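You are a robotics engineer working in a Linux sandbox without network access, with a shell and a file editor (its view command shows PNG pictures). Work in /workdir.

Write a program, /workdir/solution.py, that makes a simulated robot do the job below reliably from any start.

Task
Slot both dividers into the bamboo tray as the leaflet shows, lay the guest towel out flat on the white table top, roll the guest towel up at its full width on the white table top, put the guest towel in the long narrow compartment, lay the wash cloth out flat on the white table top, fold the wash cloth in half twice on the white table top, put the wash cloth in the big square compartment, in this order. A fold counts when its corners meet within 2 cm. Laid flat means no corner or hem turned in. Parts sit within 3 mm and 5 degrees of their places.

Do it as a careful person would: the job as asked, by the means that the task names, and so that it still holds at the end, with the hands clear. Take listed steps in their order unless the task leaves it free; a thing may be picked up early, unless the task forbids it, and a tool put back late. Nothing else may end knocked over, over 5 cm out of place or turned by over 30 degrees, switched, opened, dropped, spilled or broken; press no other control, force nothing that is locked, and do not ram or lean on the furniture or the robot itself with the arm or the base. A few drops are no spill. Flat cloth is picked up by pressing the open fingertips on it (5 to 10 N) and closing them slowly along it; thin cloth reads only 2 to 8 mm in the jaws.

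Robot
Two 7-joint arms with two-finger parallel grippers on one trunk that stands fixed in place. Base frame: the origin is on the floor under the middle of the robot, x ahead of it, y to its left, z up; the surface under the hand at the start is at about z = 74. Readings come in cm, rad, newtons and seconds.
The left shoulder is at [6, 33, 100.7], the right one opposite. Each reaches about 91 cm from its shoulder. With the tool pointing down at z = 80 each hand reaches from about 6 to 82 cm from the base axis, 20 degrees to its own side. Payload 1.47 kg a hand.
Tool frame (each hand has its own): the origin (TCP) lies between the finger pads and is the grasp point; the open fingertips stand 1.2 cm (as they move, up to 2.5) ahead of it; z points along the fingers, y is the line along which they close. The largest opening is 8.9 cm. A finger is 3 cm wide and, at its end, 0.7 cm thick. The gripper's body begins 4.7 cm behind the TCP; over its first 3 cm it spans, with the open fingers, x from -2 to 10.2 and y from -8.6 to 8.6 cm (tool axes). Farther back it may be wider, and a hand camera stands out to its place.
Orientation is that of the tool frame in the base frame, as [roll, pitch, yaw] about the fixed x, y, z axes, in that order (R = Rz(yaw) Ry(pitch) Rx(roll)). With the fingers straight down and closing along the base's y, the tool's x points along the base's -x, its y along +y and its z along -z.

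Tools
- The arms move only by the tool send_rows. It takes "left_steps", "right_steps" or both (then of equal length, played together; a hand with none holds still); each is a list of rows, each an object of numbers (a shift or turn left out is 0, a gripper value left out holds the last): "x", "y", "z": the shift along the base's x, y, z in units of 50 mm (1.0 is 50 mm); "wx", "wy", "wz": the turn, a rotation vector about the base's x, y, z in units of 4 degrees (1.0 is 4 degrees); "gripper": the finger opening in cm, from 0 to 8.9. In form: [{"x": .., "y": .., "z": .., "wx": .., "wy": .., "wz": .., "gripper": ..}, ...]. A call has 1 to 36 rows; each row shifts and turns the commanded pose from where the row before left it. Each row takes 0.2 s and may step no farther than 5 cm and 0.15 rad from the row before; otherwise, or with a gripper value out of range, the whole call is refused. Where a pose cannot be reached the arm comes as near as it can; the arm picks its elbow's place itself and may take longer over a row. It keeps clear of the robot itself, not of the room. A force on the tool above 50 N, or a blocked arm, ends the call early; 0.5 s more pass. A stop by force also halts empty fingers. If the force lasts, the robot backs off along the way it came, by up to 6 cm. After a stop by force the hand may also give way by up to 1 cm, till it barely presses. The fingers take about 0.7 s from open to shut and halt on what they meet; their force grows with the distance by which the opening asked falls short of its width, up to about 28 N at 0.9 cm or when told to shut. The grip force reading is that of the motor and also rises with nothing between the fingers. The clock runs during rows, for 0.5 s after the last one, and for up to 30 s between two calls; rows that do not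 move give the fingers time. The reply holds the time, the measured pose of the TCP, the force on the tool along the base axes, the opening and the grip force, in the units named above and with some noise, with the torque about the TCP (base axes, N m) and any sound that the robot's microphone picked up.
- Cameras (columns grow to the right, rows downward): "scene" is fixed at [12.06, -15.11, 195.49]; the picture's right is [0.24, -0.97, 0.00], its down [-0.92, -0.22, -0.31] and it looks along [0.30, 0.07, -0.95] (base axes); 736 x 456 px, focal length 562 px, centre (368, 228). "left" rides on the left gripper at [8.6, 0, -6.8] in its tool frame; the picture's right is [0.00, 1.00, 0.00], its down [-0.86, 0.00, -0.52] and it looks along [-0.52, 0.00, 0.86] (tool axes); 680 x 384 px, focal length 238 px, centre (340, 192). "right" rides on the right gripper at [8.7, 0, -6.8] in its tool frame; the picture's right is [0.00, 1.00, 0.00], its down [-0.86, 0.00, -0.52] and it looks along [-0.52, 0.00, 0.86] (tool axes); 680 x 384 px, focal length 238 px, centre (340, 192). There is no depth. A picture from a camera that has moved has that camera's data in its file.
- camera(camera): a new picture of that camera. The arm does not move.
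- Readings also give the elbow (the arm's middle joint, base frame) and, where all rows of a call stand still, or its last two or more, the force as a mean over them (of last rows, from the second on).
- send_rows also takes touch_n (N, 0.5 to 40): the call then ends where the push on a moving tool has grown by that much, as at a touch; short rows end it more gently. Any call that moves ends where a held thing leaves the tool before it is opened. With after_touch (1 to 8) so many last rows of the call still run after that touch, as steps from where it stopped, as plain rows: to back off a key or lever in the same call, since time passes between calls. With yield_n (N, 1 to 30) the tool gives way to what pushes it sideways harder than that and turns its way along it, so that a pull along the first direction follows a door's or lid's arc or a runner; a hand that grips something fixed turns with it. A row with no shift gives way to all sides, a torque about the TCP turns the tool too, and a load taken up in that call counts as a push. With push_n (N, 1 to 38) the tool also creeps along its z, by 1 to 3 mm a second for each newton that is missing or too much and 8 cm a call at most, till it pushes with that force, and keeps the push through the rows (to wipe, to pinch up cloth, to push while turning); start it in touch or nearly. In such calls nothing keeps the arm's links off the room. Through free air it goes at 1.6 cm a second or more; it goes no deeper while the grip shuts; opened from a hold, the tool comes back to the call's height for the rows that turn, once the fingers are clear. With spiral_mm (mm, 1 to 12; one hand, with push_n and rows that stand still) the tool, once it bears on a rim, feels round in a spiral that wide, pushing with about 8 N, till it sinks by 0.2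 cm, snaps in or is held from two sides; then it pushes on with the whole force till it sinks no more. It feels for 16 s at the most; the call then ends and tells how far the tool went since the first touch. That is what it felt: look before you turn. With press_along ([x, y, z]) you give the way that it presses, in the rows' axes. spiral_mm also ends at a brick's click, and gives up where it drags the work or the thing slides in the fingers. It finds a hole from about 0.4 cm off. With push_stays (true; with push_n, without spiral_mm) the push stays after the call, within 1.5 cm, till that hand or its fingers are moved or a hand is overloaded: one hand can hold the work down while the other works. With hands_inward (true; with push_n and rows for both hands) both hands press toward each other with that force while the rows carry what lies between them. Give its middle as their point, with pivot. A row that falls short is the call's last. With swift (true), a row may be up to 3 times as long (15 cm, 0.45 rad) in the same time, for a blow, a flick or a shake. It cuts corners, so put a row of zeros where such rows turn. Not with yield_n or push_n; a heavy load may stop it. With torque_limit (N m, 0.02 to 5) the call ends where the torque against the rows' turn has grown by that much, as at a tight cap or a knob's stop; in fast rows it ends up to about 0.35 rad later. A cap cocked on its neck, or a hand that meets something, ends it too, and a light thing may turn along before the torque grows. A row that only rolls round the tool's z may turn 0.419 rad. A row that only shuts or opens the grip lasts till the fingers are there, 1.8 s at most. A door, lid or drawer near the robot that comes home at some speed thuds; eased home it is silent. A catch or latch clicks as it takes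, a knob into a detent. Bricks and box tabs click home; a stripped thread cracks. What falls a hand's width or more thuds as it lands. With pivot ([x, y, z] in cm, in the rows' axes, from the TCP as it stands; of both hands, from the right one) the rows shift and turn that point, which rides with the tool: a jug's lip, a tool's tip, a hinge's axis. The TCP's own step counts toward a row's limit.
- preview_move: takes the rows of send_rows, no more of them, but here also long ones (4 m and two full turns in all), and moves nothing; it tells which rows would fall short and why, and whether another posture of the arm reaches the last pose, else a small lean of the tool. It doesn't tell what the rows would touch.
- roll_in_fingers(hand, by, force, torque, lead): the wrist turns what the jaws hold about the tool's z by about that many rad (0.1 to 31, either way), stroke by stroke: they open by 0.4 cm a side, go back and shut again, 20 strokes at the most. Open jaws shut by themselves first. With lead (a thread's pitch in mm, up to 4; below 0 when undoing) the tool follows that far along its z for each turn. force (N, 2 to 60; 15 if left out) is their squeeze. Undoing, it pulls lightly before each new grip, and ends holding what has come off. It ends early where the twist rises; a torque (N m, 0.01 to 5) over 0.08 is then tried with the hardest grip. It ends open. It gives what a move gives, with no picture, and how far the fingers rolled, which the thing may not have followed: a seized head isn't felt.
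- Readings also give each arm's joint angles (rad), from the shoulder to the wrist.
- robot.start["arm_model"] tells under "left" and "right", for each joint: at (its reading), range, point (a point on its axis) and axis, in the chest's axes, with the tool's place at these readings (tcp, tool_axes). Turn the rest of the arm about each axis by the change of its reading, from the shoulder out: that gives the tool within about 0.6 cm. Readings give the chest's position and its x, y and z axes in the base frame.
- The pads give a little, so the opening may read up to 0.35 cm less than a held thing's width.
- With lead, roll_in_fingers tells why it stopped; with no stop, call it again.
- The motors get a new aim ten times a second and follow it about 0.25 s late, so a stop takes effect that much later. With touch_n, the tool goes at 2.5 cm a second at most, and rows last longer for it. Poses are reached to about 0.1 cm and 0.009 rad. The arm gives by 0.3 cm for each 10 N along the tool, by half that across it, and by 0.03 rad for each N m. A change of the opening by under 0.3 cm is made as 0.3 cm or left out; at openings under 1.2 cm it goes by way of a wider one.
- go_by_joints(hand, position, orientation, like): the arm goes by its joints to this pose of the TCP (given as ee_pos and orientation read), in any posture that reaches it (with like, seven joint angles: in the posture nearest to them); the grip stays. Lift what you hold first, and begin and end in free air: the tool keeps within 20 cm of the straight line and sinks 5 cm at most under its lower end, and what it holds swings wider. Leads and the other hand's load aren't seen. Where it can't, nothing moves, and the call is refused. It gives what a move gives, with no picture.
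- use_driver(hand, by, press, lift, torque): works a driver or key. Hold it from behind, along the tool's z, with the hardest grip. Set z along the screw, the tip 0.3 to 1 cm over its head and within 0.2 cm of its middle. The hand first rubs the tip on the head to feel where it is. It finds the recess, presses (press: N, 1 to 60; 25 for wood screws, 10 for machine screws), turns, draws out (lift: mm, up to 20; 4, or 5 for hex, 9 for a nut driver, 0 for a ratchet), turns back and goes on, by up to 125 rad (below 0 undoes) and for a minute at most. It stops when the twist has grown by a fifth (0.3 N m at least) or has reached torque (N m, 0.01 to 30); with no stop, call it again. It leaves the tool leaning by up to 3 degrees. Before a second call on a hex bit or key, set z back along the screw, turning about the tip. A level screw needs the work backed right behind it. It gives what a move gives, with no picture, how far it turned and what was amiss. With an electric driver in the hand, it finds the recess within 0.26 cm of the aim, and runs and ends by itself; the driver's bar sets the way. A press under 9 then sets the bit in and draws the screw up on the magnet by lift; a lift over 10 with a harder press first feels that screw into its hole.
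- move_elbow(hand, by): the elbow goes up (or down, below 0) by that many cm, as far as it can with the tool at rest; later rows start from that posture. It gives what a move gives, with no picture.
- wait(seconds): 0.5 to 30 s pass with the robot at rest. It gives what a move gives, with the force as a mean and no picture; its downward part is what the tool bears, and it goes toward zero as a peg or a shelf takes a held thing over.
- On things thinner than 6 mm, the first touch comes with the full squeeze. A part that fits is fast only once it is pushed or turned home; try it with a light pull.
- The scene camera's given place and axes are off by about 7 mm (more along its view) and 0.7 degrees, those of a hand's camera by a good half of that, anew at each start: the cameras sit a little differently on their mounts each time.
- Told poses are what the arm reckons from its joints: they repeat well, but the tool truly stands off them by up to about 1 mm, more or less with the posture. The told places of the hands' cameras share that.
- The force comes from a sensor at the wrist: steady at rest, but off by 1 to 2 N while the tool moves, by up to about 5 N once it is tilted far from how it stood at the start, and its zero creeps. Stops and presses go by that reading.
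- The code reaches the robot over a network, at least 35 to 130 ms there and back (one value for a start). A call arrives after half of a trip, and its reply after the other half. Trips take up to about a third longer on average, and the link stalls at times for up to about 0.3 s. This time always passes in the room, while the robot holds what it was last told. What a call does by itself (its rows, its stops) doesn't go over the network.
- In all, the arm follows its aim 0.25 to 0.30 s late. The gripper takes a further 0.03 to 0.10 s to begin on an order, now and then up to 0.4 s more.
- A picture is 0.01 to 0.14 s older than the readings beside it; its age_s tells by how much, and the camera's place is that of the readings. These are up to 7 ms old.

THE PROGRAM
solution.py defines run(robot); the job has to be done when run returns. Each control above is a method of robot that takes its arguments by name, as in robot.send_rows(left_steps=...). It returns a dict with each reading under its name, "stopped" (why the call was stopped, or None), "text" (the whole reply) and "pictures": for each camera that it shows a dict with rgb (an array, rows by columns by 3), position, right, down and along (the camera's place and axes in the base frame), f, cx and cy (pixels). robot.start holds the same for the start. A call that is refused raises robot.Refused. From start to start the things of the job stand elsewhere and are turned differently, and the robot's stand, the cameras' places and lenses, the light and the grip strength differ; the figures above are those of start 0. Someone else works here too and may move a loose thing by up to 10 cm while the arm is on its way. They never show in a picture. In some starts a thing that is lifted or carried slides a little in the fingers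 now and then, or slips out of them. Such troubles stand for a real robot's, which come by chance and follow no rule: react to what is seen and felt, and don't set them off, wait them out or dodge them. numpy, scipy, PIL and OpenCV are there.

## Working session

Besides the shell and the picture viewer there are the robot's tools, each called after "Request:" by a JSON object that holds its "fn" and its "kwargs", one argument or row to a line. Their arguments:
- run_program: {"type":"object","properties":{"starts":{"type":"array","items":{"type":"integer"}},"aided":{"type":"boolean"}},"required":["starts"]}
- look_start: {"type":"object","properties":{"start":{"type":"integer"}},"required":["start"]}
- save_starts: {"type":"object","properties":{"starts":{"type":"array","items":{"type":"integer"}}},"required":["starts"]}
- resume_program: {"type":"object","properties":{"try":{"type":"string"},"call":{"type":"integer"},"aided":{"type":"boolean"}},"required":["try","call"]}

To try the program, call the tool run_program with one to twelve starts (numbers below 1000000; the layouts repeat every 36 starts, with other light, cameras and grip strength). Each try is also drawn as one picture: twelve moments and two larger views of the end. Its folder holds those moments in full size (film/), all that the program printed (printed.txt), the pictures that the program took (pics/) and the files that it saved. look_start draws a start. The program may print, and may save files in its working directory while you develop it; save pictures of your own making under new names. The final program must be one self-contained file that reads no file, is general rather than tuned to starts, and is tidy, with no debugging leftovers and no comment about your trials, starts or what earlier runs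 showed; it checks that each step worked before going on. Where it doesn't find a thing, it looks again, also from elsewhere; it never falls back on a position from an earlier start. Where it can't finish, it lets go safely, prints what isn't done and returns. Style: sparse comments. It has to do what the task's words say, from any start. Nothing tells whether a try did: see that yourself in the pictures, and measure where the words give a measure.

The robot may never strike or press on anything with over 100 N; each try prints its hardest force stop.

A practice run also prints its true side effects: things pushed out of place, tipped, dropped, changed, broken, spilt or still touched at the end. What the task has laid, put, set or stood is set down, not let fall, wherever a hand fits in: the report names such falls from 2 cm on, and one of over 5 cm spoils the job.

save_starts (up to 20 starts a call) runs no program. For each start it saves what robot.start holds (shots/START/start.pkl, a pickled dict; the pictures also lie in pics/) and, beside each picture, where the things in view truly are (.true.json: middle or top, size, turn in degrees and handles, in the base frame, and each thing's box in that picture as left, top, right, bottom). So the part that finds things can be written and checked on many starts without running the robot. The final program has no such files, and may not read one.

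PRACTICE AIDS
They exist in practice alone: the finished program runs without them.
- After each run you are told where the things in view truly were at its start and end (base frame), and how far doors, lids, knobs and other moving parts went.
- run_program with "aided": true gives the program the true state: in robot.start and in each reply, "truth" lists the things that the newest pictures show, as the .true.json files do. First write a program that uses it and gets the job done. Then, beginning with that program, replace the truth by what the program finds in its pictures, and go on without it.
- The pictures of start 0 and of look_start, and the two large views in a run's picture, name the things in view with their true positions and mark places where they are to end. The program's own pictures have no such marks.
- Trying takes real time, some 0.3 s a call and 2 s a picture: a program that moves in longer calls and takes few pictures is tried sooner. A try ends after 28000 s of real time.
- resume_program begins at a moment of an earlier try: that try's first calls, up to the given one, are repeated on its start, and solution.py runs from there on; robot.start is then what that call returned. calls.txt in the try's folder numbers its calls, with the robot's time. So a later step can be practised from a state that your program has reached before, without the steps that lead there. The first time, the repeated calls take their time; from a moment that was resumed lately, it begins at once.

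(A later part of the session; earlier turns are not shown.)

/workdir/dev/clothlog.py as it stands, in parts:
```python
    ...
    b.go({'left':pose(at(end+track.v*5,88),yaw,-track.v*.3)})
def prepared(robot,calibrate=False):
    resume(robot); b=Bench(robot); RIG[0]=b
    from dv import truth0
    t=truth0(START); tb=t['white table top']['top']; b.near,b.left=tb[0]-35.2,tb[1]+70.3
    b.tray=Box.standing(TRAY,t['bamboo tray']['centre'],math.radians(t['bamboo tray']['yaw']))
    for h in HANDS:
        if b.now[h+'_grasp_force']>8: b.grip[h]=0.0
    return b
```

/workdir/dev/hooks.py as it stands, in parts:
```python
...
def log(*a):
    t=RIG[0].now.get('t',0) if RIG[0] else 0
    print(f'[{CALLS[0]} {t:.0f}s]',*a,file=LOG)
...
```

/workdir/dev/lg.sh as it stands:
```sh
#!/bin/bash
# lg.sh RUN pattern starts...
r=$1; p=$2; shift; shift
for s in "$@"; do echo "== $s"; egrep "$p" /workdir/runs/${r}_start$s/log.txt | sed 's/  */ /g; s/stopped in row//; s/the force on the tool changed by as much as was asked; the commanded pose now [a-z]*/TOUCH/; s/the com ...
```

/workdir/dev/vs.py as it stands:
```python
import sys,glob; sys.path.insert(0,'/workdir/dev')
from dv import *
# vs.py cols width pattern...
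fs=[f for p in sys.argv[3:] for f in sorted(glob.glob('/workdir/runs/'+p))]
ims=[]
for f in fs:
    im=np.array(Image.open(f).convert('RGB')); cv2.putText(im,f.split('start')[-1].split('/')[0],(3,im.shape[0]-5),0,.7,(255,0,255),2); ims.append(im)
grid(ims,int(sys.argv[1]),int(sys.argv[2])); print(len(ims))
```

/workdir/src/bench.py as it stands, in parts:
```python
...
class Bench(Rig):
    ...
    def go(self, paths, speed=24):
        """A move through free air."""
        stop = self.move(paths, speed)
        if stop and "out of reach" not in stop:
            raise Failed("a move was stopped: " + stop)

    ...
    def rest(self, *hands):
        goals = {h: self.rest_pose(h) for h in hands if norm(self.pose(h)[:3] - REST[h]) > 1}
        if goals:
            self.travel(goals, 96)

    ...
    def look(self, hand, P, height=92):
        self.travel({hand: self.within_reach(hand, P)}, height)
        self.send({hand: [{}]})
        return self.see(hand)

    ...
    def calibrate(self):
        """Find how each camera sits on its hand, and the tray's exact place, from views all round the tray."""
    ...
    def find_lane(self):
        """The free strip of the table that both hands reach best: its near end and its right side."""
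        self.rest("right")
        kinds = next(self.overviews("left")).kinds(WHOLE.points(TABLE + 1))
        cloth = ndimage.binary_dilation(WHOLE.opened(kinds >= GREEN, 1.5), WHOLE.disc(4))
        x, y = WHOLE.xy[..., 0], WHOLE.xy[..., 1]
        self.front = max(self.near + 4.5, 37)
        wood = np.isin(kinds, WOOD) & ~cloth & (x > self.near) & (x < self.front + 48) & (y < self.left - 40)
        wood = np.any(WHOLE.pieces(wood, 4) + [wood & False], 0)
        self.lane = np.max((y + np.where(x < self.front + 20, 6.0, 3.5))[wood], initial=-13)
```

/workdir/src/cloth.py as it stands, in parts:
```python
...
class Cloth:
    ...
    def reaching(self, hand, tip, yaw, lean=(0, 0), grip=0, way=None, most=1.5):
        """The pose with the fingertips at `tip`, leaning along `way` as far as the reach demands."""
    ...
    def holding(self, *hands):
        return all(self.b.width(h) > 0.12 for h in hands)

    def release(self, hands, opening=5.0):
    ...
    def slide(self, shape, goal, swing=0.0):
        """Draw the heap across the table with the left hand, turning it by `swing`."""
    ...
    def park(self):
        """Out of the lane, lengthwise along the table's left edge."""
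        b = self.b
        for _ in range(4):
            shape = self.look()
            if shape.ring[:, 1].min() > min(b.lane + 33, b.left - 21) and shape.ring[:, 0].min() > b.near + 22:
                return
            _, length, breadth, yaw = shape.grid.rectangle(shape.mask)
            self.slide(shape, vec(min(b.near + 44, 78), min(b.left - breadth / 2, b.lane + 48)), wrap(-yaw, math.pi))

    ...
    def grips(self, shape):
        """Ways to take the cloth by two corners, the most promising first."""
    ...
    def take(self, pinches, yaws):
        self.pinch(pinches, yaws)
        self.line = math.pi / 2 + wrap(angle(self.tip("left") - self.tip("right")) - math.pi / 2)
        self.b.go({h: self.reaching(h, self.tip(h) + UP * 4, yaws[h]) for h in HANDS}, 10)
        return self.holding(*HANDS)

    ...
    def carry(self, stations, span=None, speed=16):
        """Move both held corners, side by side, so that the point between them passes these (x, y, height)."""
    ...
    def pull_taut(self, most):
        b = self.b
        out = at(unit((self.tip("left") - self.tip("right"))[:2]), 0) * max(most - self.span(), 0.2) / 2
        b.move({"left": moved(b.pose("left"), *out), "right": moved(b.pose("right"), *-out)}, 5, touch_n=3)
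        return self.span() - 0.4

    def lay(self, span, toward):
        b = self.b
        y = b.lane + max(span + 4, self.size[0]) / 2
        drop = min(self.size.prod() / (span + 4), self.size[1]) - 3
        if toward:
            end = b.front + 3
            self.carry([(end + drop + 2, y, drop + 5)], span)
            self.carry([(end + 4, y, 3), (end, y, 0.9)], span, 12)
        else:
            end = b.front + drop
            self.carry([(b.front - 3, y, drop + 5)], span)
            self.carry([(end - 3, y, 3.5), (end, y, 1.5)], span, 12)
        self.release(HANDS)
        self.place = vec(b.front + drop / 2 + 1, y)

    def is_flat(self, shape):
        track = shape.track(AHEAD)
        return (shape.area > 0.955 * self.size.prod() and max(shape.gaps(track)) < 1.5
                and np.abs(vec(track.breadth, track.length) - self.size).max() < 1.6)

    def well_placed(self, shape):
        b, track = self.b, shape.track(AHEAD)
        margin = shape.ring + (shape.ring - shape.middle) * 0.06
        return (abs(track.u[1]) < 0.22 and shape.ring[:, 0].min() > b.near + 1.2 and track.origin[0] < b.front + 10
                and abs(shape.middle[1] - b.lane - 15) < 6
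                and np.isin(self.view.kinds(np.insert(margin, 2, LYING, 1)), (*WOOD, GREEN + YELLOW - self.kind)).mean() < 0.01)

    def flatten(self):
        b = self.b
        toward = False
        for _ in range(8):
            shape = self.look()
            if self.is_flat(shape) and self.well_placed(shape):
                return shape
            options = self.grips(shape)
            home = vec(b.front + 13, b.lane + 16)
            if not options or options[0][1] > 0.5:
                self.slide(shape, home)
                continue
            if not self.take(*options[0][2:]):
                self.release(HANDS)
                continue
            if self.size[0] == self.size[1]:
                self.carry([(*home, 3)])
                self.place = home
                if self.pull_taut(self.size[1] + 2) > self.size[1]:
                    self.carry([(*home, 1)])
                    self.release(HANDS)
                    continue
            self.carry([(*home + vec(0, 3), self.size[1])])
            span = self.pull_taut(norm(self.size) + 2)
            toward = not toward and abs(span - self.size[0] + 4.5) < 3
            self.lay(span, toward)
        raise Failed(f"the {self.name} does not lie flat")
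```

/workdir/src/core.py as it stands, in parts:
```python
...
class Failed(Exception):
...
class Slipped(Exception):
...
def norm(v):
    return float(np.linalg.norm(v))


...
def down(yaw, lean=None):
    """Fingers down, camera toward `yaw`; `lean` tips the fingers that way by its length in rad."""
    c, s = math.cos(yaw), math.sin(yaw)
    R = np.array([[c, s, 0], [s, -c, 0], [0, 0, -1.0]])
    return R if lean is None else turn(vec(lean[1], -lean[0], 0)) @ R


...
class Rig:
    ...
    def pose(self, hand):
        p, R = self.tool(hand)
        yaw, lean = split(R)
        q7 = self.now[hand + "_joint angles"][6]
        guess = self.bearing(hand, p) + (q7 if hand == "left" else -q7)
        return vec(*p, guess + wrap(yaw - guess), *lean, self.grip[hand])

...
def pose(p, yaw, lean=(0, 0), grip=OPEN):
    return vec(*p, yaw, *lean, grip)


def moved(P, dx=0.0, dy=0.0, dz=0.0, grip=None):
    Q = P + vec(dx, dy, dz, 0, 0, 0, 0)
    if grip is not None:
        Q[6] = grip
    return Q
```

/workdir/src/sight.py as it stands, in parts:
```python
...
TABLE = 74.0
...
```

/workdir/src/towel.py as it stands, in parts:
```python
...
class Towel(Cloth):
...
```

Request:
{"fn": "run_program", "kwargs": {
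  "starts": [0,1,4,9,17,26],
  "aided": true
}}

```text
start 0: the program ran to its end; ended at 741 s after 329 calls; force stops 0; side effects: none; picture: runs/032_start0/film.png
truly, at the start (base frame, cm): bamboo tray middle [51.0, -46.8, 76.2], turned 173.0 degrees; long divider middle [62.0, -7.1, 76.9], turned -108.0 degrees; short divider middle [57.7, -5.6, 76.9], turned -108.0 degrees; guest towel middle [42.9, 31.3, 76.1], its own corners [[31.7, 27.8, 74.5], [45.3, 20.8, 76.9], [54.7, 21.0, 74.8], [34.2, 34.5, 78.6]], 29% lying open; white table top top [64.0, -5.0, 74.0], turned -90.0 degrees; long narrow compartment top [61.0, -47.9, 74.6], turned 173.0 degrees; wash cloth middle [69.7, 21.9, 76.0], its own corners [[74.3, 9.0, 74.3], [72.3, 23.0, 74.3], [72.8, 32.5, 74.3], [59.4, 19.0, 74.8]], 32% lying open; big square compartment top [46.8, -39.7, 74.6], turned 173.0 degrees; divider rack middle [59.8, -7.1, 74.9], turned -108.0 degrees; leaflet middle [84.8, -44.9, 87.3], turned -91.0 degrees
truly, at the end (base frame, cm): bamboo tray middle [51.1, -46.6, 76.2], turned 174.0 degrees; long divider middle [55.8, -47.1, 77.1], turned -96.0 degrees; short divider middle [45.8, -49.8, 77.1], turned 173.0 degrees; guest towel middle [45.3, 18.9, 75.6], its own corners [[44.9, 32.2, 75.5], [48.4, 5.5, 75.5], [40.0, 4.9, 74.3], [37.5, 31.9, 74.3]], 29% lying open; white table top top [64.0, -5.0, 74.0], turned -90.0 degrees; long narrow compartment top [61.1, -47.7, 74.6], turned 174.0 degrees; wash cloth middle [73.7, 51.7, 75.8], its own corners [[86.5, 52.0, 74.7], [73.9, 54.1, 74.3], [63.2, 56.8, 74.3], [77.6, 42.8, 75.0]], 30% lying open; big square compartment top [46.9, -39.5, 74.6], turned 174.0 degrees
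OK

start 1: the program ran to its end; ended at 636 s after 277 calls; force stops 0; side effects: none; picture: runs/032_start1/film.png
truly, at the start (base frame, cm): bamboo tray middle [58.3, -48.7, 76.2], turned -2.0 degrees; long divider middle [71.5, -9.7, 76.9], turned -68.0 degrees; short divider middle [67.3, -11.4, 76.9], turned -68.0 degrees; guest towel middle [52.1, 16.9, 76.2], its own corners [[41.8, 11.4, 74.4], [54.3, 6.8, 77.1], [65.0, 8.3, 74.9], [43.2, 19.4, 78.3]], 28% lying open; white table top top [74.0, -15.0, 74.0], turned -90.0 degrees; long narrow compartment top [48.3, -48.4, 74.6], turned -2.0 degrees; wash cloth middle [84.6, 14.7, 75.9], its own corners [[87.4, 1.5, 74.3], [87.5, 15.5, 74.2], [90.4, 24.0, 74.3], [73.0, 12.7, 74.8]], 33% lying open; big square compartment top [63.2, -55.4, 74.6], turned -2.0 degrees; divider rack middle [69.9, -11.1, 74.9], turned -68.0 degrees
truly, at the end (base frame, cm): bamboo tray middle [58.4, -48.9, 76.2], turned -2.0 degrees; long divider middle [53.9, -48.8, 77.1], turned 88.0 degrees; short divider middle [63.7, -45.3, 77.1], turned 178.0 degrees; guest towel middle [68.1, 14.9, 74.4], its own corners [[79.9, 28.6, 74.9], [78.8, 1.2, 75.1], [49.5, 1.0, 75.2], [49.3, 28.6, 74.3]], 88% lying open; white table top top [74.0, -15.0, 74.0], turned -90.0 degrees; long narrow compartment top [48.4, -48.6, 74.6], turned -2.0 degrees; wash cloth middle [76.8, 43.3, 75.4], its own corners [[62.6, 45.4, 74.7], [77.5, 35.3, 74.3], [78.1, 33.9, 74.8], [89.1, 52.3, 74.8]], 45% lying open; big square compartment top [63.3, -55.6, 74.6], turned -2.0 degrees; divider rack middle [69.9, -11.1, 74.9], turned -68.0 degrees
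FAILED the guest towel does not lie flat

start 4: the program ran to its end; ended at 542 s after 270 calls; force stops 0; side effects: none; picture: runs/032_start4/film.png
truly, at the start (base frame, cm): bamboo tray middle [54.8, -59.0, 76.2], turned -75.0 degrees; long divider middle [67.0, -10.5, 76.9], turned -80.0 degrees; short divider middle [62.4, -11.3, 76.9], turned -80.0 degrees; guest towel middle [48.7, 22.0, 76.2], its own corners [[37.5, 18.1, 74.5], [51.7, 12.2, 76.8], [61.2, 11.9, 74.4], [40.8, 24.8, 78.7]], 28% lying open; white table top top [69.0, -15.0, 74.0], turned -90.0 degrees; long narrow compartment top [52.2, -49.3, 74.6], turned -75.0 degrees; wash cloth middle [76.2, 11.2, 76.0], its own corners [[81.3, -0.6, 74.3], [78.8, 12.7, 74.2], [79.7, 21.6, 74.3], [65.2, 7.1, 74.8]], 32% lying open; big square compartment top [49.9, -65.6, 74.6], turned -75.0 degrees; divider rack middle [65.0, -11.6, 74.9], turned -80.0 degrees
truly, at the end (base frame, cm): bamboo tray middle [54.9, -58.9, 76.2], turned -75.0 degrees; long divider middle [53.7, -54.4, 77.1], turned 15.0 degrees; short divider middle [59.8, -62.7, 77.1], turned 105.0 degrees; guest towel middle [54.8, 20.9, 74.4], its own corners [[68.5, 39.9, 74.6], [48.2, 40.7, 74.3], [47.8, 1.5, 74.3], [67.8, 1.2, 74.8]], 87% lying open; white table top top [69.0, -15.0, 74.0], turned -90.0 degrees; long narrow compartment top [52.3, -49.2, 74.6], turned -75.0 degrees; wash cloth middle [78.3, 45.4, 75.7], its own corners [[89.3, 39.6, 74.6], [79.0, 48.3, 74.3], [68.7, 51.7, 74.3], [80.6, 35.5, 74.8]], 35% lying open; big square compartment top [49.9, -65.4, 74.6], turned -75.0 degrees; divider rack middle [65.0, -11.6, 74.9], turned -80.0 degrees
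FAILED the guest towel does not lie flat

start 9: the program ran to its end; ended at 567 s after 261 calls; force stops 0; side effects: none; picture: runs/032_start9/film.png
truly, at the start (base frame, cm): bamboo tray middle [58.7, -56.5, 76.2], turned -92.0 degrees; long divider middle [73.7, -20.2, 76.9], turned -103.0 degrees; short divider middle [69.2, -19.2, 76.9], turned -103.0 degrees; guest towel middle [51.4, 25.8, 76.2], its own corners [[40.2, 21.6, 74.5], [55.9, 18.2, 76.0], [64.3, 16.1, 74.5], [43.3, 29.0, 78.9]], 28% lying open; white table top top [74.0, -10.0, 74.0], turned -90.0 degrees; long narrow compartment top [59.0, -46.5, 74.6], turned -92.0 degrees; wash cloth middle [78.6, 20.5, 76.1], its own corners [[87.7, 11.1, 74.3], [80.4, 22.7, 74.3], [78.5, 30.2, 74.9], [71.7, 14.7, 74.8]], 28% lying open; big square compartment top [52.0, -61.4, 74.6], turned -92.0 degrees; divider rack middle [71.5, -20.4, 74.9], turned -103.0 degrees
truly, at the end (base frame, cm): bamboo tray middle [58.8, -56.4, 76.2], turned -92.0 degrees; long divider middle [59.0, -51.8, 77.1], turned -2.0 degrees; short divider middle [62.5, -61.5, 77.1], turned 88.0 degrees; guest towel middle [68.3, 5.5, 74.5], its own corners [[79.6, 19.6, 74.9], [79.6, -8.1, 75.0], [55.3, -8.0, 74.3], [52.3, 19.0, 74.3]], 82% lying open; white table top top [74.0, -10.0, 74.0], turned -90.0 degrees; long narrow compartment top [59.1, -46.4, 74.6], turned -92.0 degrees; wash cloth middle [77.5, 39.9, 75.8], its own corners [[88.9, 46.1, 74.3], [76.9, 42.9, 74.3], [67.6, 43.2, 74.3], [81.5, 27.9, 74.8]], 35% lying open; big square compartment top [52.2, -61.3, 74.6], turned -92.0 degrees; divider rack middle [71.2, -20.4, 74.9], turned -103.0 degrees
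FAILED the guest towel does not lie flat

start 17: the program ran to its end; ended at 712 s after 365 calls; force stops 0; side effects: none; picture: runs/032_start17/film.png
truly, at the start (base frame, cm): bamboo tray middle [45.7, -37.9, 76.2], turned -6.0 degrees; long divider middle [79.9, -5.0, 76.5], turned 83.0 degrees; short divider middle [57.4, -3.4, 76.9], turned -76.0 degrees; guest towel middle [37.4, 35.3, 76.1], its own corners [[27.1, 29.7, 74.4], [41.8, 25.9, 77.0], [50.4, 27.1, 74.9], [29.8, 38.8, 76.8]], 29% lying open; white table top top [59.0, 0.0, 74.0], turned -90.0 degrees; long narrow compartment top [35.7, -36.8, 74.6], turned -6.0 degrees; wash cloth middle [64.2, 30.9, 76.1], its own corners [[71.9, 19.9, 74.3], [66.1, 32.9, 74.3], [64.2, 41.6, 74.8], [56.6, 25.8, 74.8]], 29% lying open; big square compartment top [50.1, -44.9, 74.6], turned -6.0 degrees; divider rack middle [60.0, -3.5, 74.9], turned -76.0 degrees
truly, at the end (base frame, cm): bamboo tray middle [45.7, -37.6, 76.2], turned -6.0 degrees; long divider middle [41.1, -37.1, 77.1], turned 84.0 degrees; short divider middle [51.2, -34.4, 77.1], turned 174.0 degrees; guest towel middle [58.8, 23.2, 74.6], its own corners [[73.6, 36.8, 76.9], [70.8, 10.4, 75.7], [41.4, 9.1, 74.3], [42.9, 36.8, 74.3]], 86% lying open; white table top top [59.0, 0.0, 74.0], turned -90.0 degrees; long narrow compartment top [35.8, -36.5, 74.6], turned -6.0 degrees; wash cloth middle [68.0, 58.0, 75.7], its own corners [[81.4, 57.6, 74.3], [67.4, 61.1, 74.3], [58.5, 63.3, 74.4], [71.3, 47.0, 74.8]], 34% lying open; big square compartment top [50.0, -44.7, 74.6], turned -6.0 degrees; divider rack middle [60.0, -3.5, 74.9], turned -76.0 degrees
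FAILED the guest towel does not lie flat

start 26: the program ran to its end; ended at 252 s after 153 calls; force stops 0; side effects: guest towel is still touched; picture: runs/032_start26/film.png
truly, at the start (base frame, cm): bamboo tray middle [58.8, -41.8, 76.2], turned -6.0 degrees; long divider middle [85.6, 0.7, 76.5], turned -80.0 degrees; short divider middle [68.0, 0.3, 76.9], turned -114.0 degrees; guest towel middle [47.7, 35.3, 76.2], its own corners [[36.5, 32.6, 74.5], [47.0, 25.0, 77.1], [58.9, 24.5, 74.7], [39.0, 38.6, 78.8]], 28% lying open; white table top top [69.0, 0.0, 74.0], turned -90.0 degrees; long narrow compartment top [48.8, -40.8, 74.6], turned -6.0 degrees; wash cloth middle [75.1, 29.0, 76.1], its own corners [[82.5, 17.8, 74.3], [77.5, 31.2, 74.2], [75.8, 39.5, 74.7], [67.6, 24.5, 74.8]], 30% lying open; big square compartment top [63.2, -48.8, 74.6], turned -6.0 degrees; divider rack middle [70.0, -1.4, 74.9], turned -114.0 degrees
truly, at the end (base frame, cm): bamboo tray middle [58.8, -41.8, 76.2], turned -6.0 degrees; long divider middle [54.2, -41.4, 77.1], turned 85.0 degrees; short divider middle [64.2, -38.5, 77.1], turned 175.0 degrees; guest towel middle [52.8, 44.0, 96.0], its own corners [[41.2, 41.0, 88.8], [56.5, 50.4, 75.5], [51.9, 35.2, 88.8], [47.0, 44.5, 106.0]], 16% lying open; white table top top [69.0, 0.0, 74.0], turned -90.0 degrees; long narrow compartment top [48.8, -40.8, 74.6], turned -6.0 degrees; wash cloth middle [77.5, 57.9, 75.7], its own corners [[89.5, 53.2, 74.3], [79.3, 60.8, 74.3], [72.3, 67.6, 74.3], [72.8, 46.5, 74.8]], 35% lying open; big square compartment top [63.2, -48.7, 74.6], turned -6.0 degrees
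FAILED stopped in row 6 (right hand): the held thing left the tool; the commanded pose is now the measured one
```

```bash
cd /workdir; W=150 dev/lg.sh 032 '.' 0 1 4 17 26; python3 dev/vs.py 9 210 '032_start0/v*g.png' '032_start1/v*g.png' '032_start4/v*g.png' '032_start17/v*g.png' '032_start0/p0*.png'
```

```text
== 0
[141 199s] wood done
[145 207s] find_lane (29.25, 64.50, 37, 4.60)
[152 213s] look 1 w a0.34 0.32 o[60.7 20.3] 3d 15.6x21.5 gap8.3 79.4
[155 223s] pinch [('l', 1.64, 0.01)]
[161 236s] look 2 w a0.33 0.3 o[64.5 49.] 4d 21.3x14.9 gap6.2 79.8
[168 244s] look 3 g a0.29 0.29 o[35.5 35.8] -37d 22.8x17.1 gap6.2 79.8
[172 263s] pinch [('-', 0.92, 0.01), ('2@0.4', 0.4, 0.13)]
[175 270s] pull_taut -> 23.46 ('(49.93)', [0.8, 0.36])
[178 282s] lay ('(23.46, True)', [4.96, 4.96])
[188 296s] look 4 g a0.72 0.7 o[33.5 15.4] 29d 33.1x27.2 gap6.9 77.2
[192 312s] pinch [('3@0.4', 1.16, 0.02), ('2@0.1', 0.68, 0.01)]
[195 318s] pull_taut -> 22.72 ('(49.93)', [1.12, 0.68])
[198 330s] lay ('(22.72, False)', [5.0, 4.96])
[202 339s] look 5 g a0.91 0.89 o[41.2 18.2] 1d 35.4x27.7 gap0.7 76.3
[206 355s] pinch [('0@0.3', 0.8, 0.01), ('1@0.3', 0.64, 0.01)]
[209 361s] pull_taut -> 23.02 ('(49.93)', [0.76, 0.6])
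[212 372s] lay ('(23.02, True)', [5.0, 5.0])
[216 380s] look 6 g a0.97 0.96 o[36.7 18.6] -2d 37.5x27.9 gap1.1 75.6
[220 396s] pinch [('0@0.3', 1.48, 0.01), ('1@0.2', 0.64, 0.01)]
[223 402s] pull_taut -> 22.73 ('(49.93)', [0.76, 0.64])
[226 413s] lay ('(22.73, False)', [4.96, 5.0])
[232 424s] look 7 g a0.88 0.85 o[41.3 18.2] -0d 34.2x27.8 gap1.3 77.4
[236 444s] pinch [('3@1.3', 1.56, 0.02), ('2@3.1', 0.64, 0.01)]
[239 450s] pull_taut -> 23.42 ('(49.93)', [1.52, 0.64])
[242 461s] lay ('(23.42, True)', [4.96, 5.0])
[246 469s] look 8 g a0.88 0.86 o[37. 18.3] -3d 34.0x28.0 gap0.5 76.1
[250 486s] pinch [('3@2.7', 1.2, 0.01), ('2@2.9', 1.24, 0.0)]
[253 492s] pull_taut -> 24.01 ('(49.93)', [1.2, 0.84])
[256 503s] lay ('(24.01, False)', [5.0, 4.96])
[260 511s] look 9 g a0.88 0.85 o[41.6 17.6] 0d 34.0x28.1 gap1.4 77.2
[264 530s] pinch [('0@0.4', 0.64, 0.01), ('1@0.3', 0.6, 0.01)]
[267 536s] pull_taut -> 23.01 ('(49.93)', [0.64, 0.56])
[270 547s] lay ('(23.01, True)', [5.0, 4.96])
[274 555s] look 10 g a0.98 0.97 o[36.4 18.1] -1d 37.9x27.9 gap0.7 75.9
[274 555s] FLAT
[278 576s] pinch [('l', 0.68, 0.01), ('r', 0.8, 0.01)]
[286 593s] look 11 g a0.82 0.8 o[41.4 17.8] 0d 32.7x27.7 gap1.7 76.8
[286 593s] measure (1.72, -0.05) (32.62, 32.69) [0.68, 0.8]
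[295 627s] look 12 g a0.73 0.71 o[41.9 18.] 4d 28.4x27.8 gap1.1 77.6
[295 627s] measure (0.46, 0.22) (27.86, 28.39) [0.72, 0.64]
[304 661s] look 13 g a0.57 0.56 o[42.4 18.3] 8d 22.9x27.9 gap1.9 77.5
[304 661s] measure (2.01, 0.22) (22.46, 22.84) [0.84, 0.72]
[313 691s] look 14 g a0.49 0.5 o[42. 18.4] 9d 19.3x28.3 gap1.1 77.0
[313 691s] measure (1.08, 0.22) (18.98, 19.18) [0.76, 1.0]
[317 712s] pinch [('l', 0.8, 0.01), ('r', 0.4, 0.09)]
[324 731s] look 15 g a0.30 0.29 o[38.2 18.6] 7d 11.7x29.6 gap2.0 78.4
== 1
[117 175s] wood done
[121 184s] find_lane (39.25, 55.00, 43.75, 1.30)
[128 191s] look 1 w a0.37 0.33 o[74.7 14.7] -6d 16.7x21.0 gap7.7 79.5
[131 199s] pinch [('l', 1.53, 0.33)]
[137 212s] look 2 w a0.47 0.43 o[71.7 45.2] -14d 16.2x25.7 gap5.7 78.9
[140 222s] pinch [('l', 0.84, 0.22)]
[146 233s] look 3 w a0.52 0.48 o[72.6 48.4] -43d 17.7x25.9 gap7.4 78.8
[149 244s] pinch [('l', 0.84, 0.24)]
[155 254s] look 4 w a0.48 0.46 o[66.6 35.2] 30d 25.7x16.3 gap6.2 79.1
[158 264s] pinch [('l', 0.84, 0.25)]
[167 280s] look 5 g a0.29 0.28 o[43.4 20.5] -28d 23.7x17.3 gap7.4 80.1
[171 298s] pinch [('-', 0.75, 0.01), ('2@0.3', 0.39, 0.06)]
[174 305s] pull_taut -> 24.09 ('(49.93)', [0.69, 0.36])
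[177 317s] lay ('(24.09, True)', [4.95, 5.04])
[181 323s] look 6 g a0.89 0.87 o[41.7 14.1] 18d 35.7x28.1 gap1.9 77.3
[185 344s] pinch [('3@0.2', 0.75, 0.0), ('2@0.3', 0.6, 0.01)]
[188 349s] pull_taut -> 22.14 ('(49.93)', [0.72, 0.6])
[191 361s] lay ('(22.14, False)', [5.01, 5.01])
[195 369s] look 7 g a0.92 0.89 o[47.1 14.5] 1d 36.4x27.7 gap2.8 77.5
[199 390s] pinch [('0@0.4', 0.81, 0.01), ('1@0.4', 0.63, 0.01)]
[202 397s] pull_taut -> 23.33 ('(49.93)', [0.81, 0.63])
[205 408s] lay ('(23.33, True)', [5.04, 5.01])
[209 416s] look 8 g a0.95 0.93 o[43.4 14.9] 0d 36.6x27.9 gap0.7 76.0
[213 437s] pinch [('0@0.2', 1.11, 0.01), ('1@0.2', 0.84, 0.01)]
[216 444s] pull_taut -> 22.28 ('(49.93)', [1.05, 0.72])
[219 456s] lay ('(22.28, False)', [5.04, 5.01])
[223 465s] look 9 g a0.92 0.89 o[47.3 14.4] 1d 35.6x28.0 gap0.9 76.0
[227 486s] pinch [('3@0.3', 0.63, 0.01), ('2@0.3', 0.63, 0.01)]
[230 492s] pull_taut -> 23.44 ('(49.93)', [0.63, 0.6])
[233 504s] lay ('(23.44, True)', [5.01, 5.04])
[237 512s] look 10 g a0.92 0.91 o[43.8 15.] 0d 35.2x28.0 gap0.8 76.1
[241 532s] pinch [('3@0.4', 0.72, 0.0), ('2@0.2', 0.69, 0.0)]
[244 538s] pull_taut -> 22.66 ('(49.93)', [0.69, 0.69])
[247 549s] lay ('(22.66, False)', [5.01, 4.95])
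[253 559s] look 11 g a0.85 0.82 o[49.9 16.5] -3d 32.9x27.9 gap2.2 78.2
[257 576s] pinch [('0@2.9', 0.99, 0.01), ('1@3.0', 1.11, 0.01)]
[260 582s] pull_taut -> 23.43 ('(49.93)', [0.99, 1.11])
[263 593s] lay ('(23.43, True)', [4.95, 5.01])
[267 601s] look 12 g a0.87 0.85 o[44.2 15.2] -1d 33.5x28.2 gap0.9 76.3
[271 617s] pinch [('0@3.0', 1.11, 0.02), ('1@3.4', 1.2, 0.01)]
[274 623s] pull_taut -> 23.78 ('(49.93)', [1.08, 1.17])
[277 636s] lay ('(23.78, False)', [4.95, 5.01])
[277 636s] FAILED the guest towel does not lie flat
== 4
[121 174s] wood done
[125 182s] find_lane (34.00, 54.75, 38.50, 0.40)
[134 191s] look 1 w a0.36 0.32 o[66.4 8.3] 10d 16.5x20.8 gap8.1 79.8
[137 200s] pinch [('l', 1.6, 0.05)]
[143 213s] look 2 w a0.38 0.35 o[69.1 43.5] 0d 20.5x15.8 gap4.1 79.9
[152 228s] look 3 g a0.28 0.28 o[40.6 26.5] -36d 23.4x16.9 gap7.0 79.9
[156 242s] pinch [('-', 0.76, 0.0), ('2@0.5', 0.3, 0.04)]
[159 248s] pull_taut -> 24.47 ('(49.93)', [0.65, 0.3])
[162 260s] lay ('(24.47, True)', [5.02, 5.02])
[166 266s] look 4 g a0.90 0.89 o[36.7 12.4] 20d 36.5x28.0 gap2.6 77.3
[170 281s] pinch [('3@0.2', 1.6, 0.01), ('2@0.2', 0.72, 0.01)]
[173 287s] pull_taut -> 23.17 ('(49.93)', [0.0, 0.68])
[176 298s] lay ('(23.17, False)', [5.02, 5.02])
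[180 306s] look 5 g a0.39 0.38 o[39.9 6.7] -1d 36.8x12.6 gap5.7 78.0
[184 319s] pinch [('-', 0.76, 0.01), ('2@1.5', 0.87, 0.3)]
[187 327s] pull_taut -> 36.07 ('(49.93)', [0.65, 0.65])
[190 336s] lay ('(36.07, False)', [5.05, 5.05])
[198 346s] look 6 g a0.42 0.43 o[52.9 20.2] 8d 15.0x41.1 gap5.6 78.2
[202 362s] pinch [('-', 0.84, 0.01), ('2@0.6', 0.34, 0.01)]
[205 368s] pull_taut -> 38.22 ('(49.93)', [0.8, 0.3])
[208 377s] lay ('(38.22, False)', [4.98, 5.02])
[218 396s] look 7 g a0.52 0.52 o[48.2 23.4] 2d 17.0x40.9 gap10.8 76.6
[222 411s] pinch [('-', 0.8, 0.01), ('2@0.8', 0.3, 0.01)]
[225 416s] pull_taut -> 37.13 ('(49.93)', [0.68, 0.3])
[228 426s] lay ('(37.13, False)', [4.98, 5.02])
[232 433s] look 8 g a0.68 0.67 o[47.1 24.7] -8d 20.5x40.0 gap5.1 76.2
[236 450s] pinch [('-', 0.87, 0.01), ('-', 0.84, 0.01)]
[239 456s] pull_taut -> 37.07 ('(49.93)', [0.65, 0.84])
[242 464s] lay ('(37.07, False)', [4.98, 5.05])
[246 472s] look 9 g a0.68 0.67 o[46.3 22.7] -5d 19.8x40.2 gap3.1 77.2
[250 488s] pinch [('0@0.4', 0.8, 0.01), ('3@0.5', 0.8, 0.01)]
[253 494s] pull_taut -> 34.99 ('(49.93)', [0.72, 0.72])
[256 503s] lay ('(34.99, False)', [5.05, 5.05])
[260 511s] look 10 g a0.76 0.76 o[44.8 19.7] 0d 20.9x39.4 gap0.9 75.9
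[264 526s] pinch [('0@3.1', 0.65, 0.01), ('3@3.3', 0.8, 0.0)]
[267 532s] pull_taut -> 35.97 ('(49.93)', [0.61, 0.72])
[270 542s] lay ('(35.97, False)', [5.02, 5.05])
[270 542s] FAILED the guest towel does not lie flat
== 17
[68 104s] STOP {} right hand out of reach, approached as far as the arm can (([33.85, -36.24, 94.43]), ([-0.2, -0.4, -0.1]))
[79 118s] STOP {} right hand out of reach, approached as far as the arm can (([34.99, -34.32, 94.28]), ([0. , -1.1, 0.1]))
[124 175s] STOP {} right hand out of reach, approached as far as the arm can (([32.53, -35.95, 95.04]), ([-0.3, -0.6, 0.1]))
[133 184s] STOP {} right hand out of reach, approached as far as the arm can (([35.02, -34.21, 94.24]), ([-0.4, -0.9, 0.2]))
[178 241s] STOP {} right hand out of reach, approached as far as the arm can (([32.52, -35.79, 95.]), ([-0.7, -0.9, 0.2]))
[230 311s] wood done
[234 321s] find_lane (24.00, 69.00, 37, 9.80)
[241 327s] look 1 w a0.32 0.29 o[57.4 25.9] 28d 14.0x21.2 gap7.1 80.1
[244 336s] pinch [('l', 1.41, 0.01)]
[250 348s] look 2 w a0.36 0.34 o[61.7 63.1] -44d 17.4x18.7 gap5.5 79.2
[257 360s] look 3 g a0.29 0.29 o[29.2 38.7] -30d 22.4x17.5 gap6.5 79.6
[261 374s] pinch [('-', 0.44, 0.0), ('2@0.3', 0.32, 0.16)]
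[264 381s] pull_taut -> 23.51 ('(49.93)', [0.4, 0.29])
[267 393s] lay ('(23.51, True)', [5.0, 5.0])
[271 398s] look 4 g a0.83 0.81 o[34.6 22.1] 16d 37.0x27.0 gap6.8 77.3
[275 414s] pinch [('3@0.4', 0.68, 0.01), ('2@0.2', 0.84, 0.01)]
[278 421s] pull_taut -> 22.36 ('(49.93)', [0.65, 0.68])
[281 432s] lay ('(22.36, False)', [5.04, 4.96])
[285 440s] look 5 g a0.91 0.89 o[40.5 23.7] 0d 35.5x28.2 gap1.2 76.1
[289 462s] pinch [('0@0.4', 0.76, 0.0), ('1@0.1', 0.84, 0.01)]
[292 468s] pull_taut -> 23.41 ('(49.93)', [0.68, 0.8])
[295 481s] lay ('(23.41, True)', [4.96, 5.0])
[299 489s] look 6 g a0.96 0.94 o[36.9 23.5] -1d 37.2x28.2 gap1.3 76.0
[303 511s] pinch [('0@0.2', 0.68, 0.01), ('1@0.5', 0.65, 0.01)]
[306 517s] pull_taut -> 22.24 ('(49.93)', [0.68, 0.65])
[309 529s] lay ('(22.24, False)', [5.0, 5.04])
[313 537s] look 7 g a0.93 0.92 o[42.9 23.2] 0d 36.4x27.7 gap1.0 75.1
[317 555s] pinch [('3@2.7', 1.08, 0.01), ('2@2.9', 1.2, 0.01)]
[320 560s] pull_taut -> 23.50 ('(49.93)', [1.04, 1.2])
[323 573s] lay ('(23.50, True)', [4.96, 4.96])
[327 581s] look 8 g a0.86 0.84 o[37.8 23.6] 0d 32.9x28.0 gap0.7 76.4
[331 599s] pinch [('3@2.0', 0.76, 0.01), ('2@2.8', 0.76, 0.01)]
[334 605s] pull_taut -> 23.80 ('(49.93)', [0.76, 0.72])
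[337 618s] lay ('(23.80, False)', [4.96, 5.04])
[341 626s] look 9 g a0.90 0.89 o[43.7 26.2] -5d 34.6x27.9 gap0.6 76.3
[345 647s] pinch [('0@0.3', 0.72, 0.01), ('1@0.3', 0.61, 0.01)]
[348 653s] pull_taut -> 23.01 ('(49.93)', [0.68, 0.61])
[351 664s] lay ('(23.01, True)', [4.96, 5.0])
[355 673s] look 10 g a0.97 0.96 o[36.7 23.5] 0d 37.4x27.8 gap0.8 75.9
[359 695s] pinch [('0@0.2', 0.61, 0.0), ('1@0.1', 0.8, 0.01)]
[362 702s] pull_taut -> 22.77 ('(49.93)', [0.61, 0.76])
[365 712s] lay ('(22.77, False)', [5.0, 4.96])
[365 712s] FAILED the guest towel does not lie flat
== 26
[114 171s] STOP {} right hand out of reach, approached as far as the arm can (([63. , -51.02, 94.95]), ([1.3, -0.4, 0.]))
[116 172s] wood done
[117 173s] STOP {} right hand out of reach, approached as far as the arm can (([63. , -50.89, 95.41]), ([0.7, -0.5, -0.5]))
[120 176s] find_lane (33.50, 71.00, 38.00, 10.60)
[128 188s] look 1 w a0.34 0.3 o[66.8 34.2] -27d 20.8x14.9 gap6.7 80.2
[131 197s] pinch [('l', 1.6, 0.0)]
[137 209s] look 2 w a0.40 0.35 o[70.3 50.4] 43d 17.9x20.6 gap5.4 79.3
[146 226s] look 3 g a0.29 0.28 o[39.6 40.5] -37d 23.5x16.6 gap6.2 79.7
[150 244s] pinch [('-', 0.68, 0.0), ('2@0.4', 0.4, 0.34)]
[153 252s] SLIPPED  6 (right hand): the held thing left (([50.98, 45.67, 115.9]), 0.47) (([50.41, 12.88, 115.65]), 0.0)
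[153 252s] FAILED  6 (right hand): the held thing left the tool; 
38
```

View /workdir/dev/a.png

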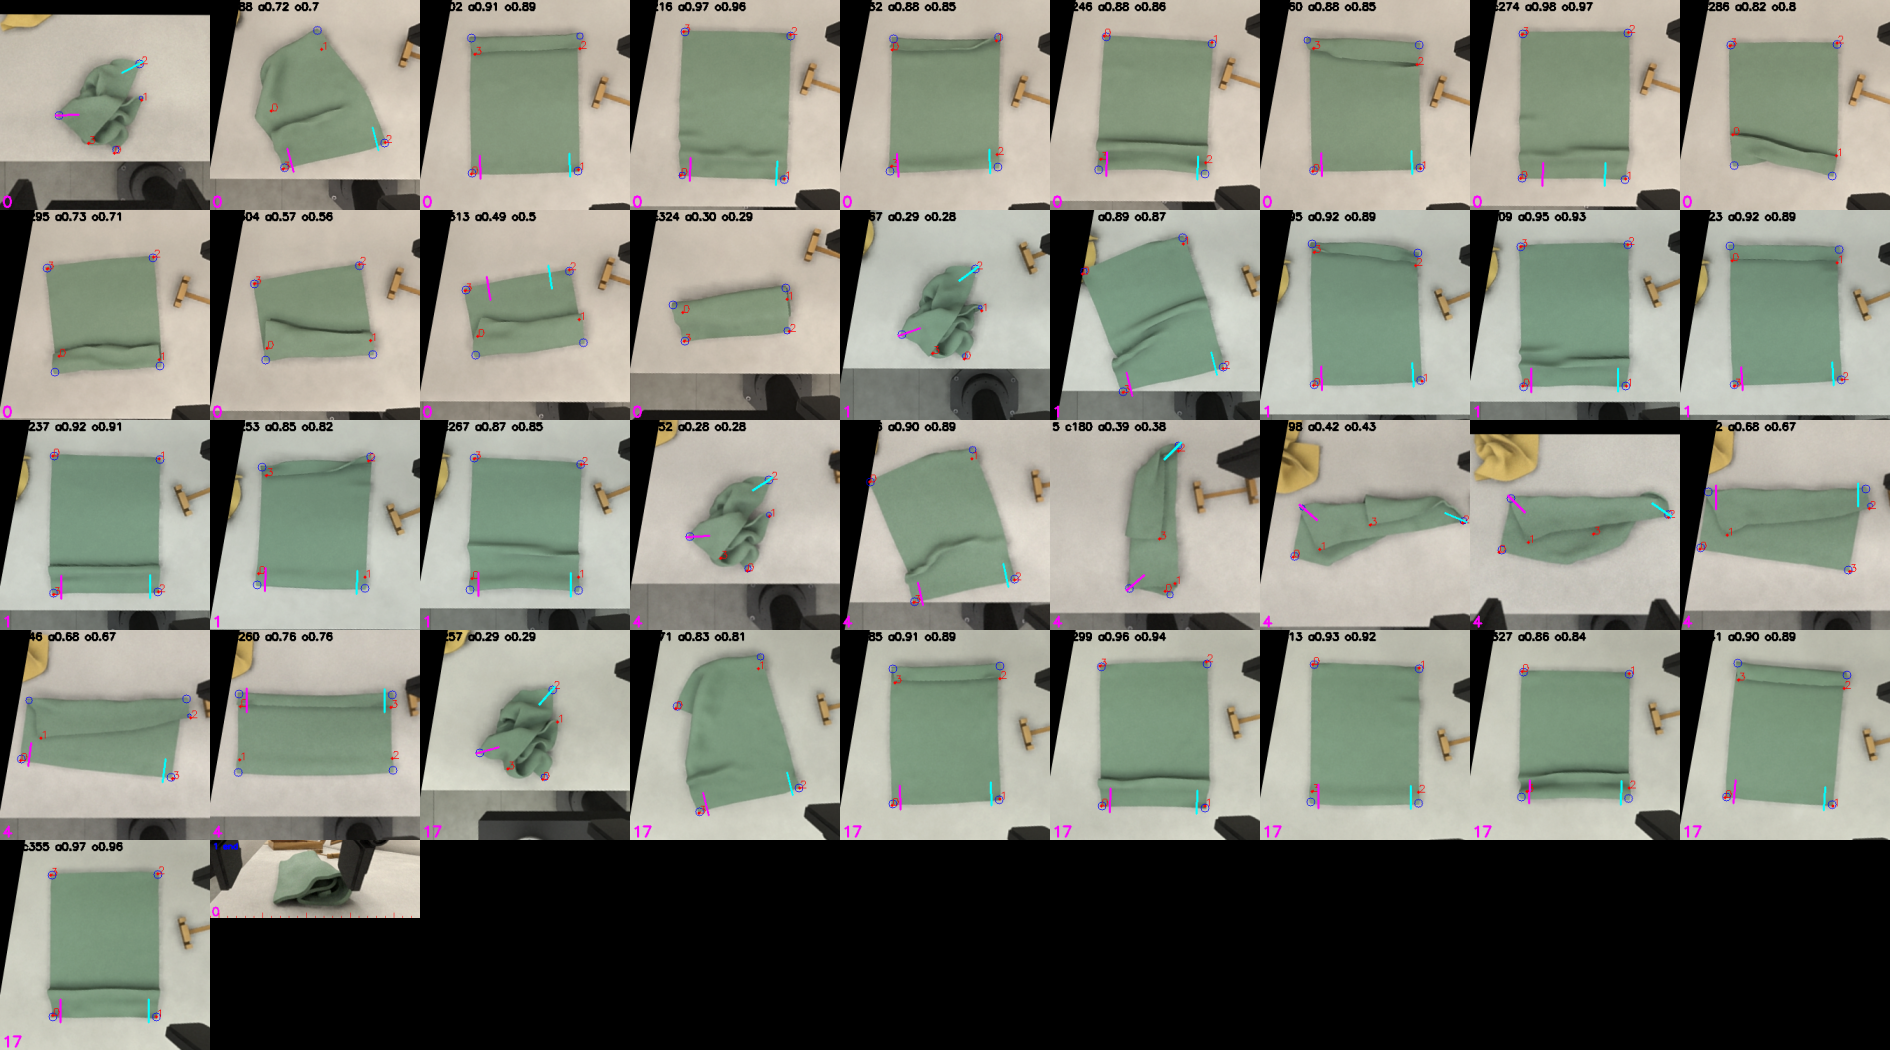

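```bash
cd /workdir; python3 - <<'E'
p='/workdir/src/cloth.py'; s=open(p).read()
a=s.index("    def lay(self"); b=s.index("    def is_flat")
s=s[:a]+'''    def lay(self, span, toward):
        """Let the hanging cloth touch down and draw it out along the lane."""
        b = self.b
        y = b.lane + max(span + 4, self.size[0]) / 2
        drop = min(self.size.prod() / (span + 4), self.size[1]) - 4
        start, end = (b.front + drop + 8, b.front + 3) if toward else (b.front - 6, b.front + drop + 2)
        self.carry([(start, y, drop + 1)], span)
        self.carry([(end + (6 if toward else -6), y, 4), (end, y, 1.0 if toward else 1.5)], span, 12)
        self.release(HANDS)
        self.place = vec(b.front + drop / 2 + 2, y)

    def set_down(self):
        """After a slip: lower what is still held onto the lane, and let go."""
        b = self.b
        for hand in sorted(HANDS, key=b.width):
            tip, yaw = self.tip(hand), b.pose(hand)[3]
            try:
                if b.grip[hand] < 5 and self.holding(hand) and tip[2] > TABLE + 6:
                    self.place = vec(b.front + 12, b.lane + 15)
                    end = at(self.place - vec(7, 0), TABLE + 1.5)
                    b.go({hand: [self.reaching(hand, tip + (end - tip) * t, yaw) for t in (0.3, 0.6, 1)]}, 12)
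            except Slipped:
                pass
            self.release([hand])
            b.rest(hand)

'''+s[b:]
a=s.index("    def flatten(self")
s=s[:a]+'''    def spread(self, pinches, yaws, toward):
        """Lift the cloth by two corners, pull it taut and lay it down. True if it was laid toward the robot."""
        b = self.b
        home = vec(b.front + 13, b.lane + 16)
        if not self.take(pinches, yaws):
            raise Slipped(self.name)
        if self.size[0] == self.size[1]:
            self.carry([(*home, 3)])
            self.place = home
            if self.pull_taut(self.size[1] + 2) > self.size[1]:
                self.carry([(*home, 1)])
                self.release(HANDS)
                return False
        self.carry([(*home + vec(0, 3), self.size[1])])
        span = self.pull_taut(norm(self.size) + 2)
        toward = toward and abs(span - self.size[0] + 4.5) < 3
        self.lay(span, toward)
        return toward

    def flatten(self):
        b = self.b
        toward = 0
        for _ in range(16):
            shape = self.look()
            if self.is_flat(shape) and self.well_placed(shape):
                return shape
            options = self.grips(shape)
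            try:
                if not options or options[0][1] > 0.5:
                    self.slide(shape, vec(b.front + 13, b.lane + 16))
                else:
                    toward = (toward + 1) * self.spread(*options[0][2:], toward < 2)
            except Slipped:
                self.set_down()
        raise Failed(f"the {self.name} does not lie flat")
'''
s=s.replace('''"right": moved(b.pose("right"), *-out)}, 5, touch_n=3)
''','''"right": moved(b.pose("right"), *-out)}, 5, touch_n=3)
        if not self.holding(*HANDS):
            raise Slipped(self.name)
''')
s=s.replace("min(b.lane + 33, b.left - 21)","min(b.lane + 32, b.left - 24)")
s=s.replace("b.near + 1.2 and","b.near + 1.0 and")
open(p,'w').write(s)
p='/workdir/src/bench.py'; s=open(p).read()
s=s.replace("self.front = max(self.near + 4.5, 37)","self.front = max(self.near + 3.5, 37)")
open(p,'w').write(s)
p='/workdir/dev/clothlog.py'; s=open(p).read()
s=s.replace("def prepared(robot,calibrate=False):","def prepared(robot,lane=None):").replace("    return b\n","    if lane is not None: b.front,b.lane=max(b.near+3.5,37),lane\n    return b\n")
open(p,'w').write(s)
E
cat > solution.py <<'E'
import sys; sys.path[:0]=['/workdir/dev']
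from clothlog import *
def run(robot):
    b=prepared(robot,4.6)
    try:
        b.calibrate(); log(list(b.mount['right']),b.white)
        towel=Towel(b); towel.place=vec(48,20)
        shape=towel.flatten(); log('FLAT'); print('OK')
    except (Failed,Slipped) as e: print('FAILED',e); log('FAILED',e)
E
sed -n '184,190p' runs/032_start0/calls.txt | cut -c1-150; sed -n '64,82p' runs/032_start17/calls.txt | cut -c1-150
```

```text
184 292.5 s camera
185 293.9 s send_rows
186 295.2 s send_rows
187 296.0 s send_rows
188 296.1 s camera
189 302.1 s send_rows
190 304.9 s send_rows
64 93.9 s send_rows
65 96.1 s send_rows
66 97.5 s send_rows
67 99.5 s send_rows
68 103.6 s send_rows
69 104.4 s send_rows
70 104.5 s camera
71 105.5 s send_rows
72 110.4 s go_by_joints
73 111.7 s send_rows
74 112.5 s send_rows
75 112.5 s camera
76 115.0 s send_rows
77 115.8 s send_rows
78 115.9 s camera
79 118.1 s send_rows
80 119.0 s send_rows
81 119.0 s camera
82 123.6 s send_rows
```

Request:
{"fn": "resume_program", "kwargs": {
  "try": "runs/032_start0",
  "call": 188,
  "aided": true
}}

```text
start 0: the program ran to its end; ended at 369 s after 30 calls; force stops 0; side effects: none; picture: runs/033_start0/film.png
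truly, at the start (base frame, cm): bamboo tray middle [51.0, -46.8, 76.2], turned 173.0 degrees; long divider middle [62.0, -7.1, 76.9], turned -108.0 degrees; short divider middle [57.7, -5.6, 76.9], turned -108.0 degrees; guest towel middle [42.9, 31.3, 76.1], its own corners [[31.7, 27.8, 74.5], [45.3, 20.8, 76.9], [54.7, 21.0, 74.8], [34.2, 34.5, 78.6]], 29% lying open; white table top top [64.0, -5.0, 74.0], turned -90.0 degrees; long narrow compartment top [61.0, -47.9, 74.6], turned 173.0 degrees; wash cloth middle [69.7, 21.9, 76.0], its own corners [[74.3, 9.0, 74.3], [72.3, 23.0, 74.3], [72.8, 32.5, 74.3], [59.4, 19.0, 74.8]], 32% lying open; big square compartment top [46.8, -39.7, 74.6], turned 173.0 degrees; divider rack middle [59.8, -7.1, 74.9], turned -108.0 degrees; leaflet middle [84.8, -44.9, 87.3], turned -91.0 degrees
truly, at the end (base frame, cm): bamboo tray middle [51.1, -46.6, 76.2], turned 174.0 degrees; long divider middle [55.8, -47.1, 77.1], turned -96.0 degrees; short divider middle [45.8, -49.8, 77.1], turned 173.0 degrees; guest towel middle [55.5, 18.3, 74.3], its own corners [[75.0, 32.2, 74.3], [75.1, 4.5, 74.3], [36.2, 4.5, 75.3], [35.4, 31.3, 74.3]], 99% lying open; white table top top [64.0, -5.0, 74.0], turned -90.0 degrees; long narrow compartment top [61.1, -47.7, 74.6], turned 174.0 degrees; wash cloth middle [73.7, 51.7, 75.8], its own corners [[86.5, 52.0, 74.7], [73.9, 54.1, 74.3], [63.2, 56.8, 74.3], [77.6, 42.8, 75.0]], 30% lying open; big square compartment top [46.9, -39.5, 74.6], turned 174.0 degrees; divider rack middle [59.8, -7.1, 74.9], turned -108.0 degrees
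OK
```

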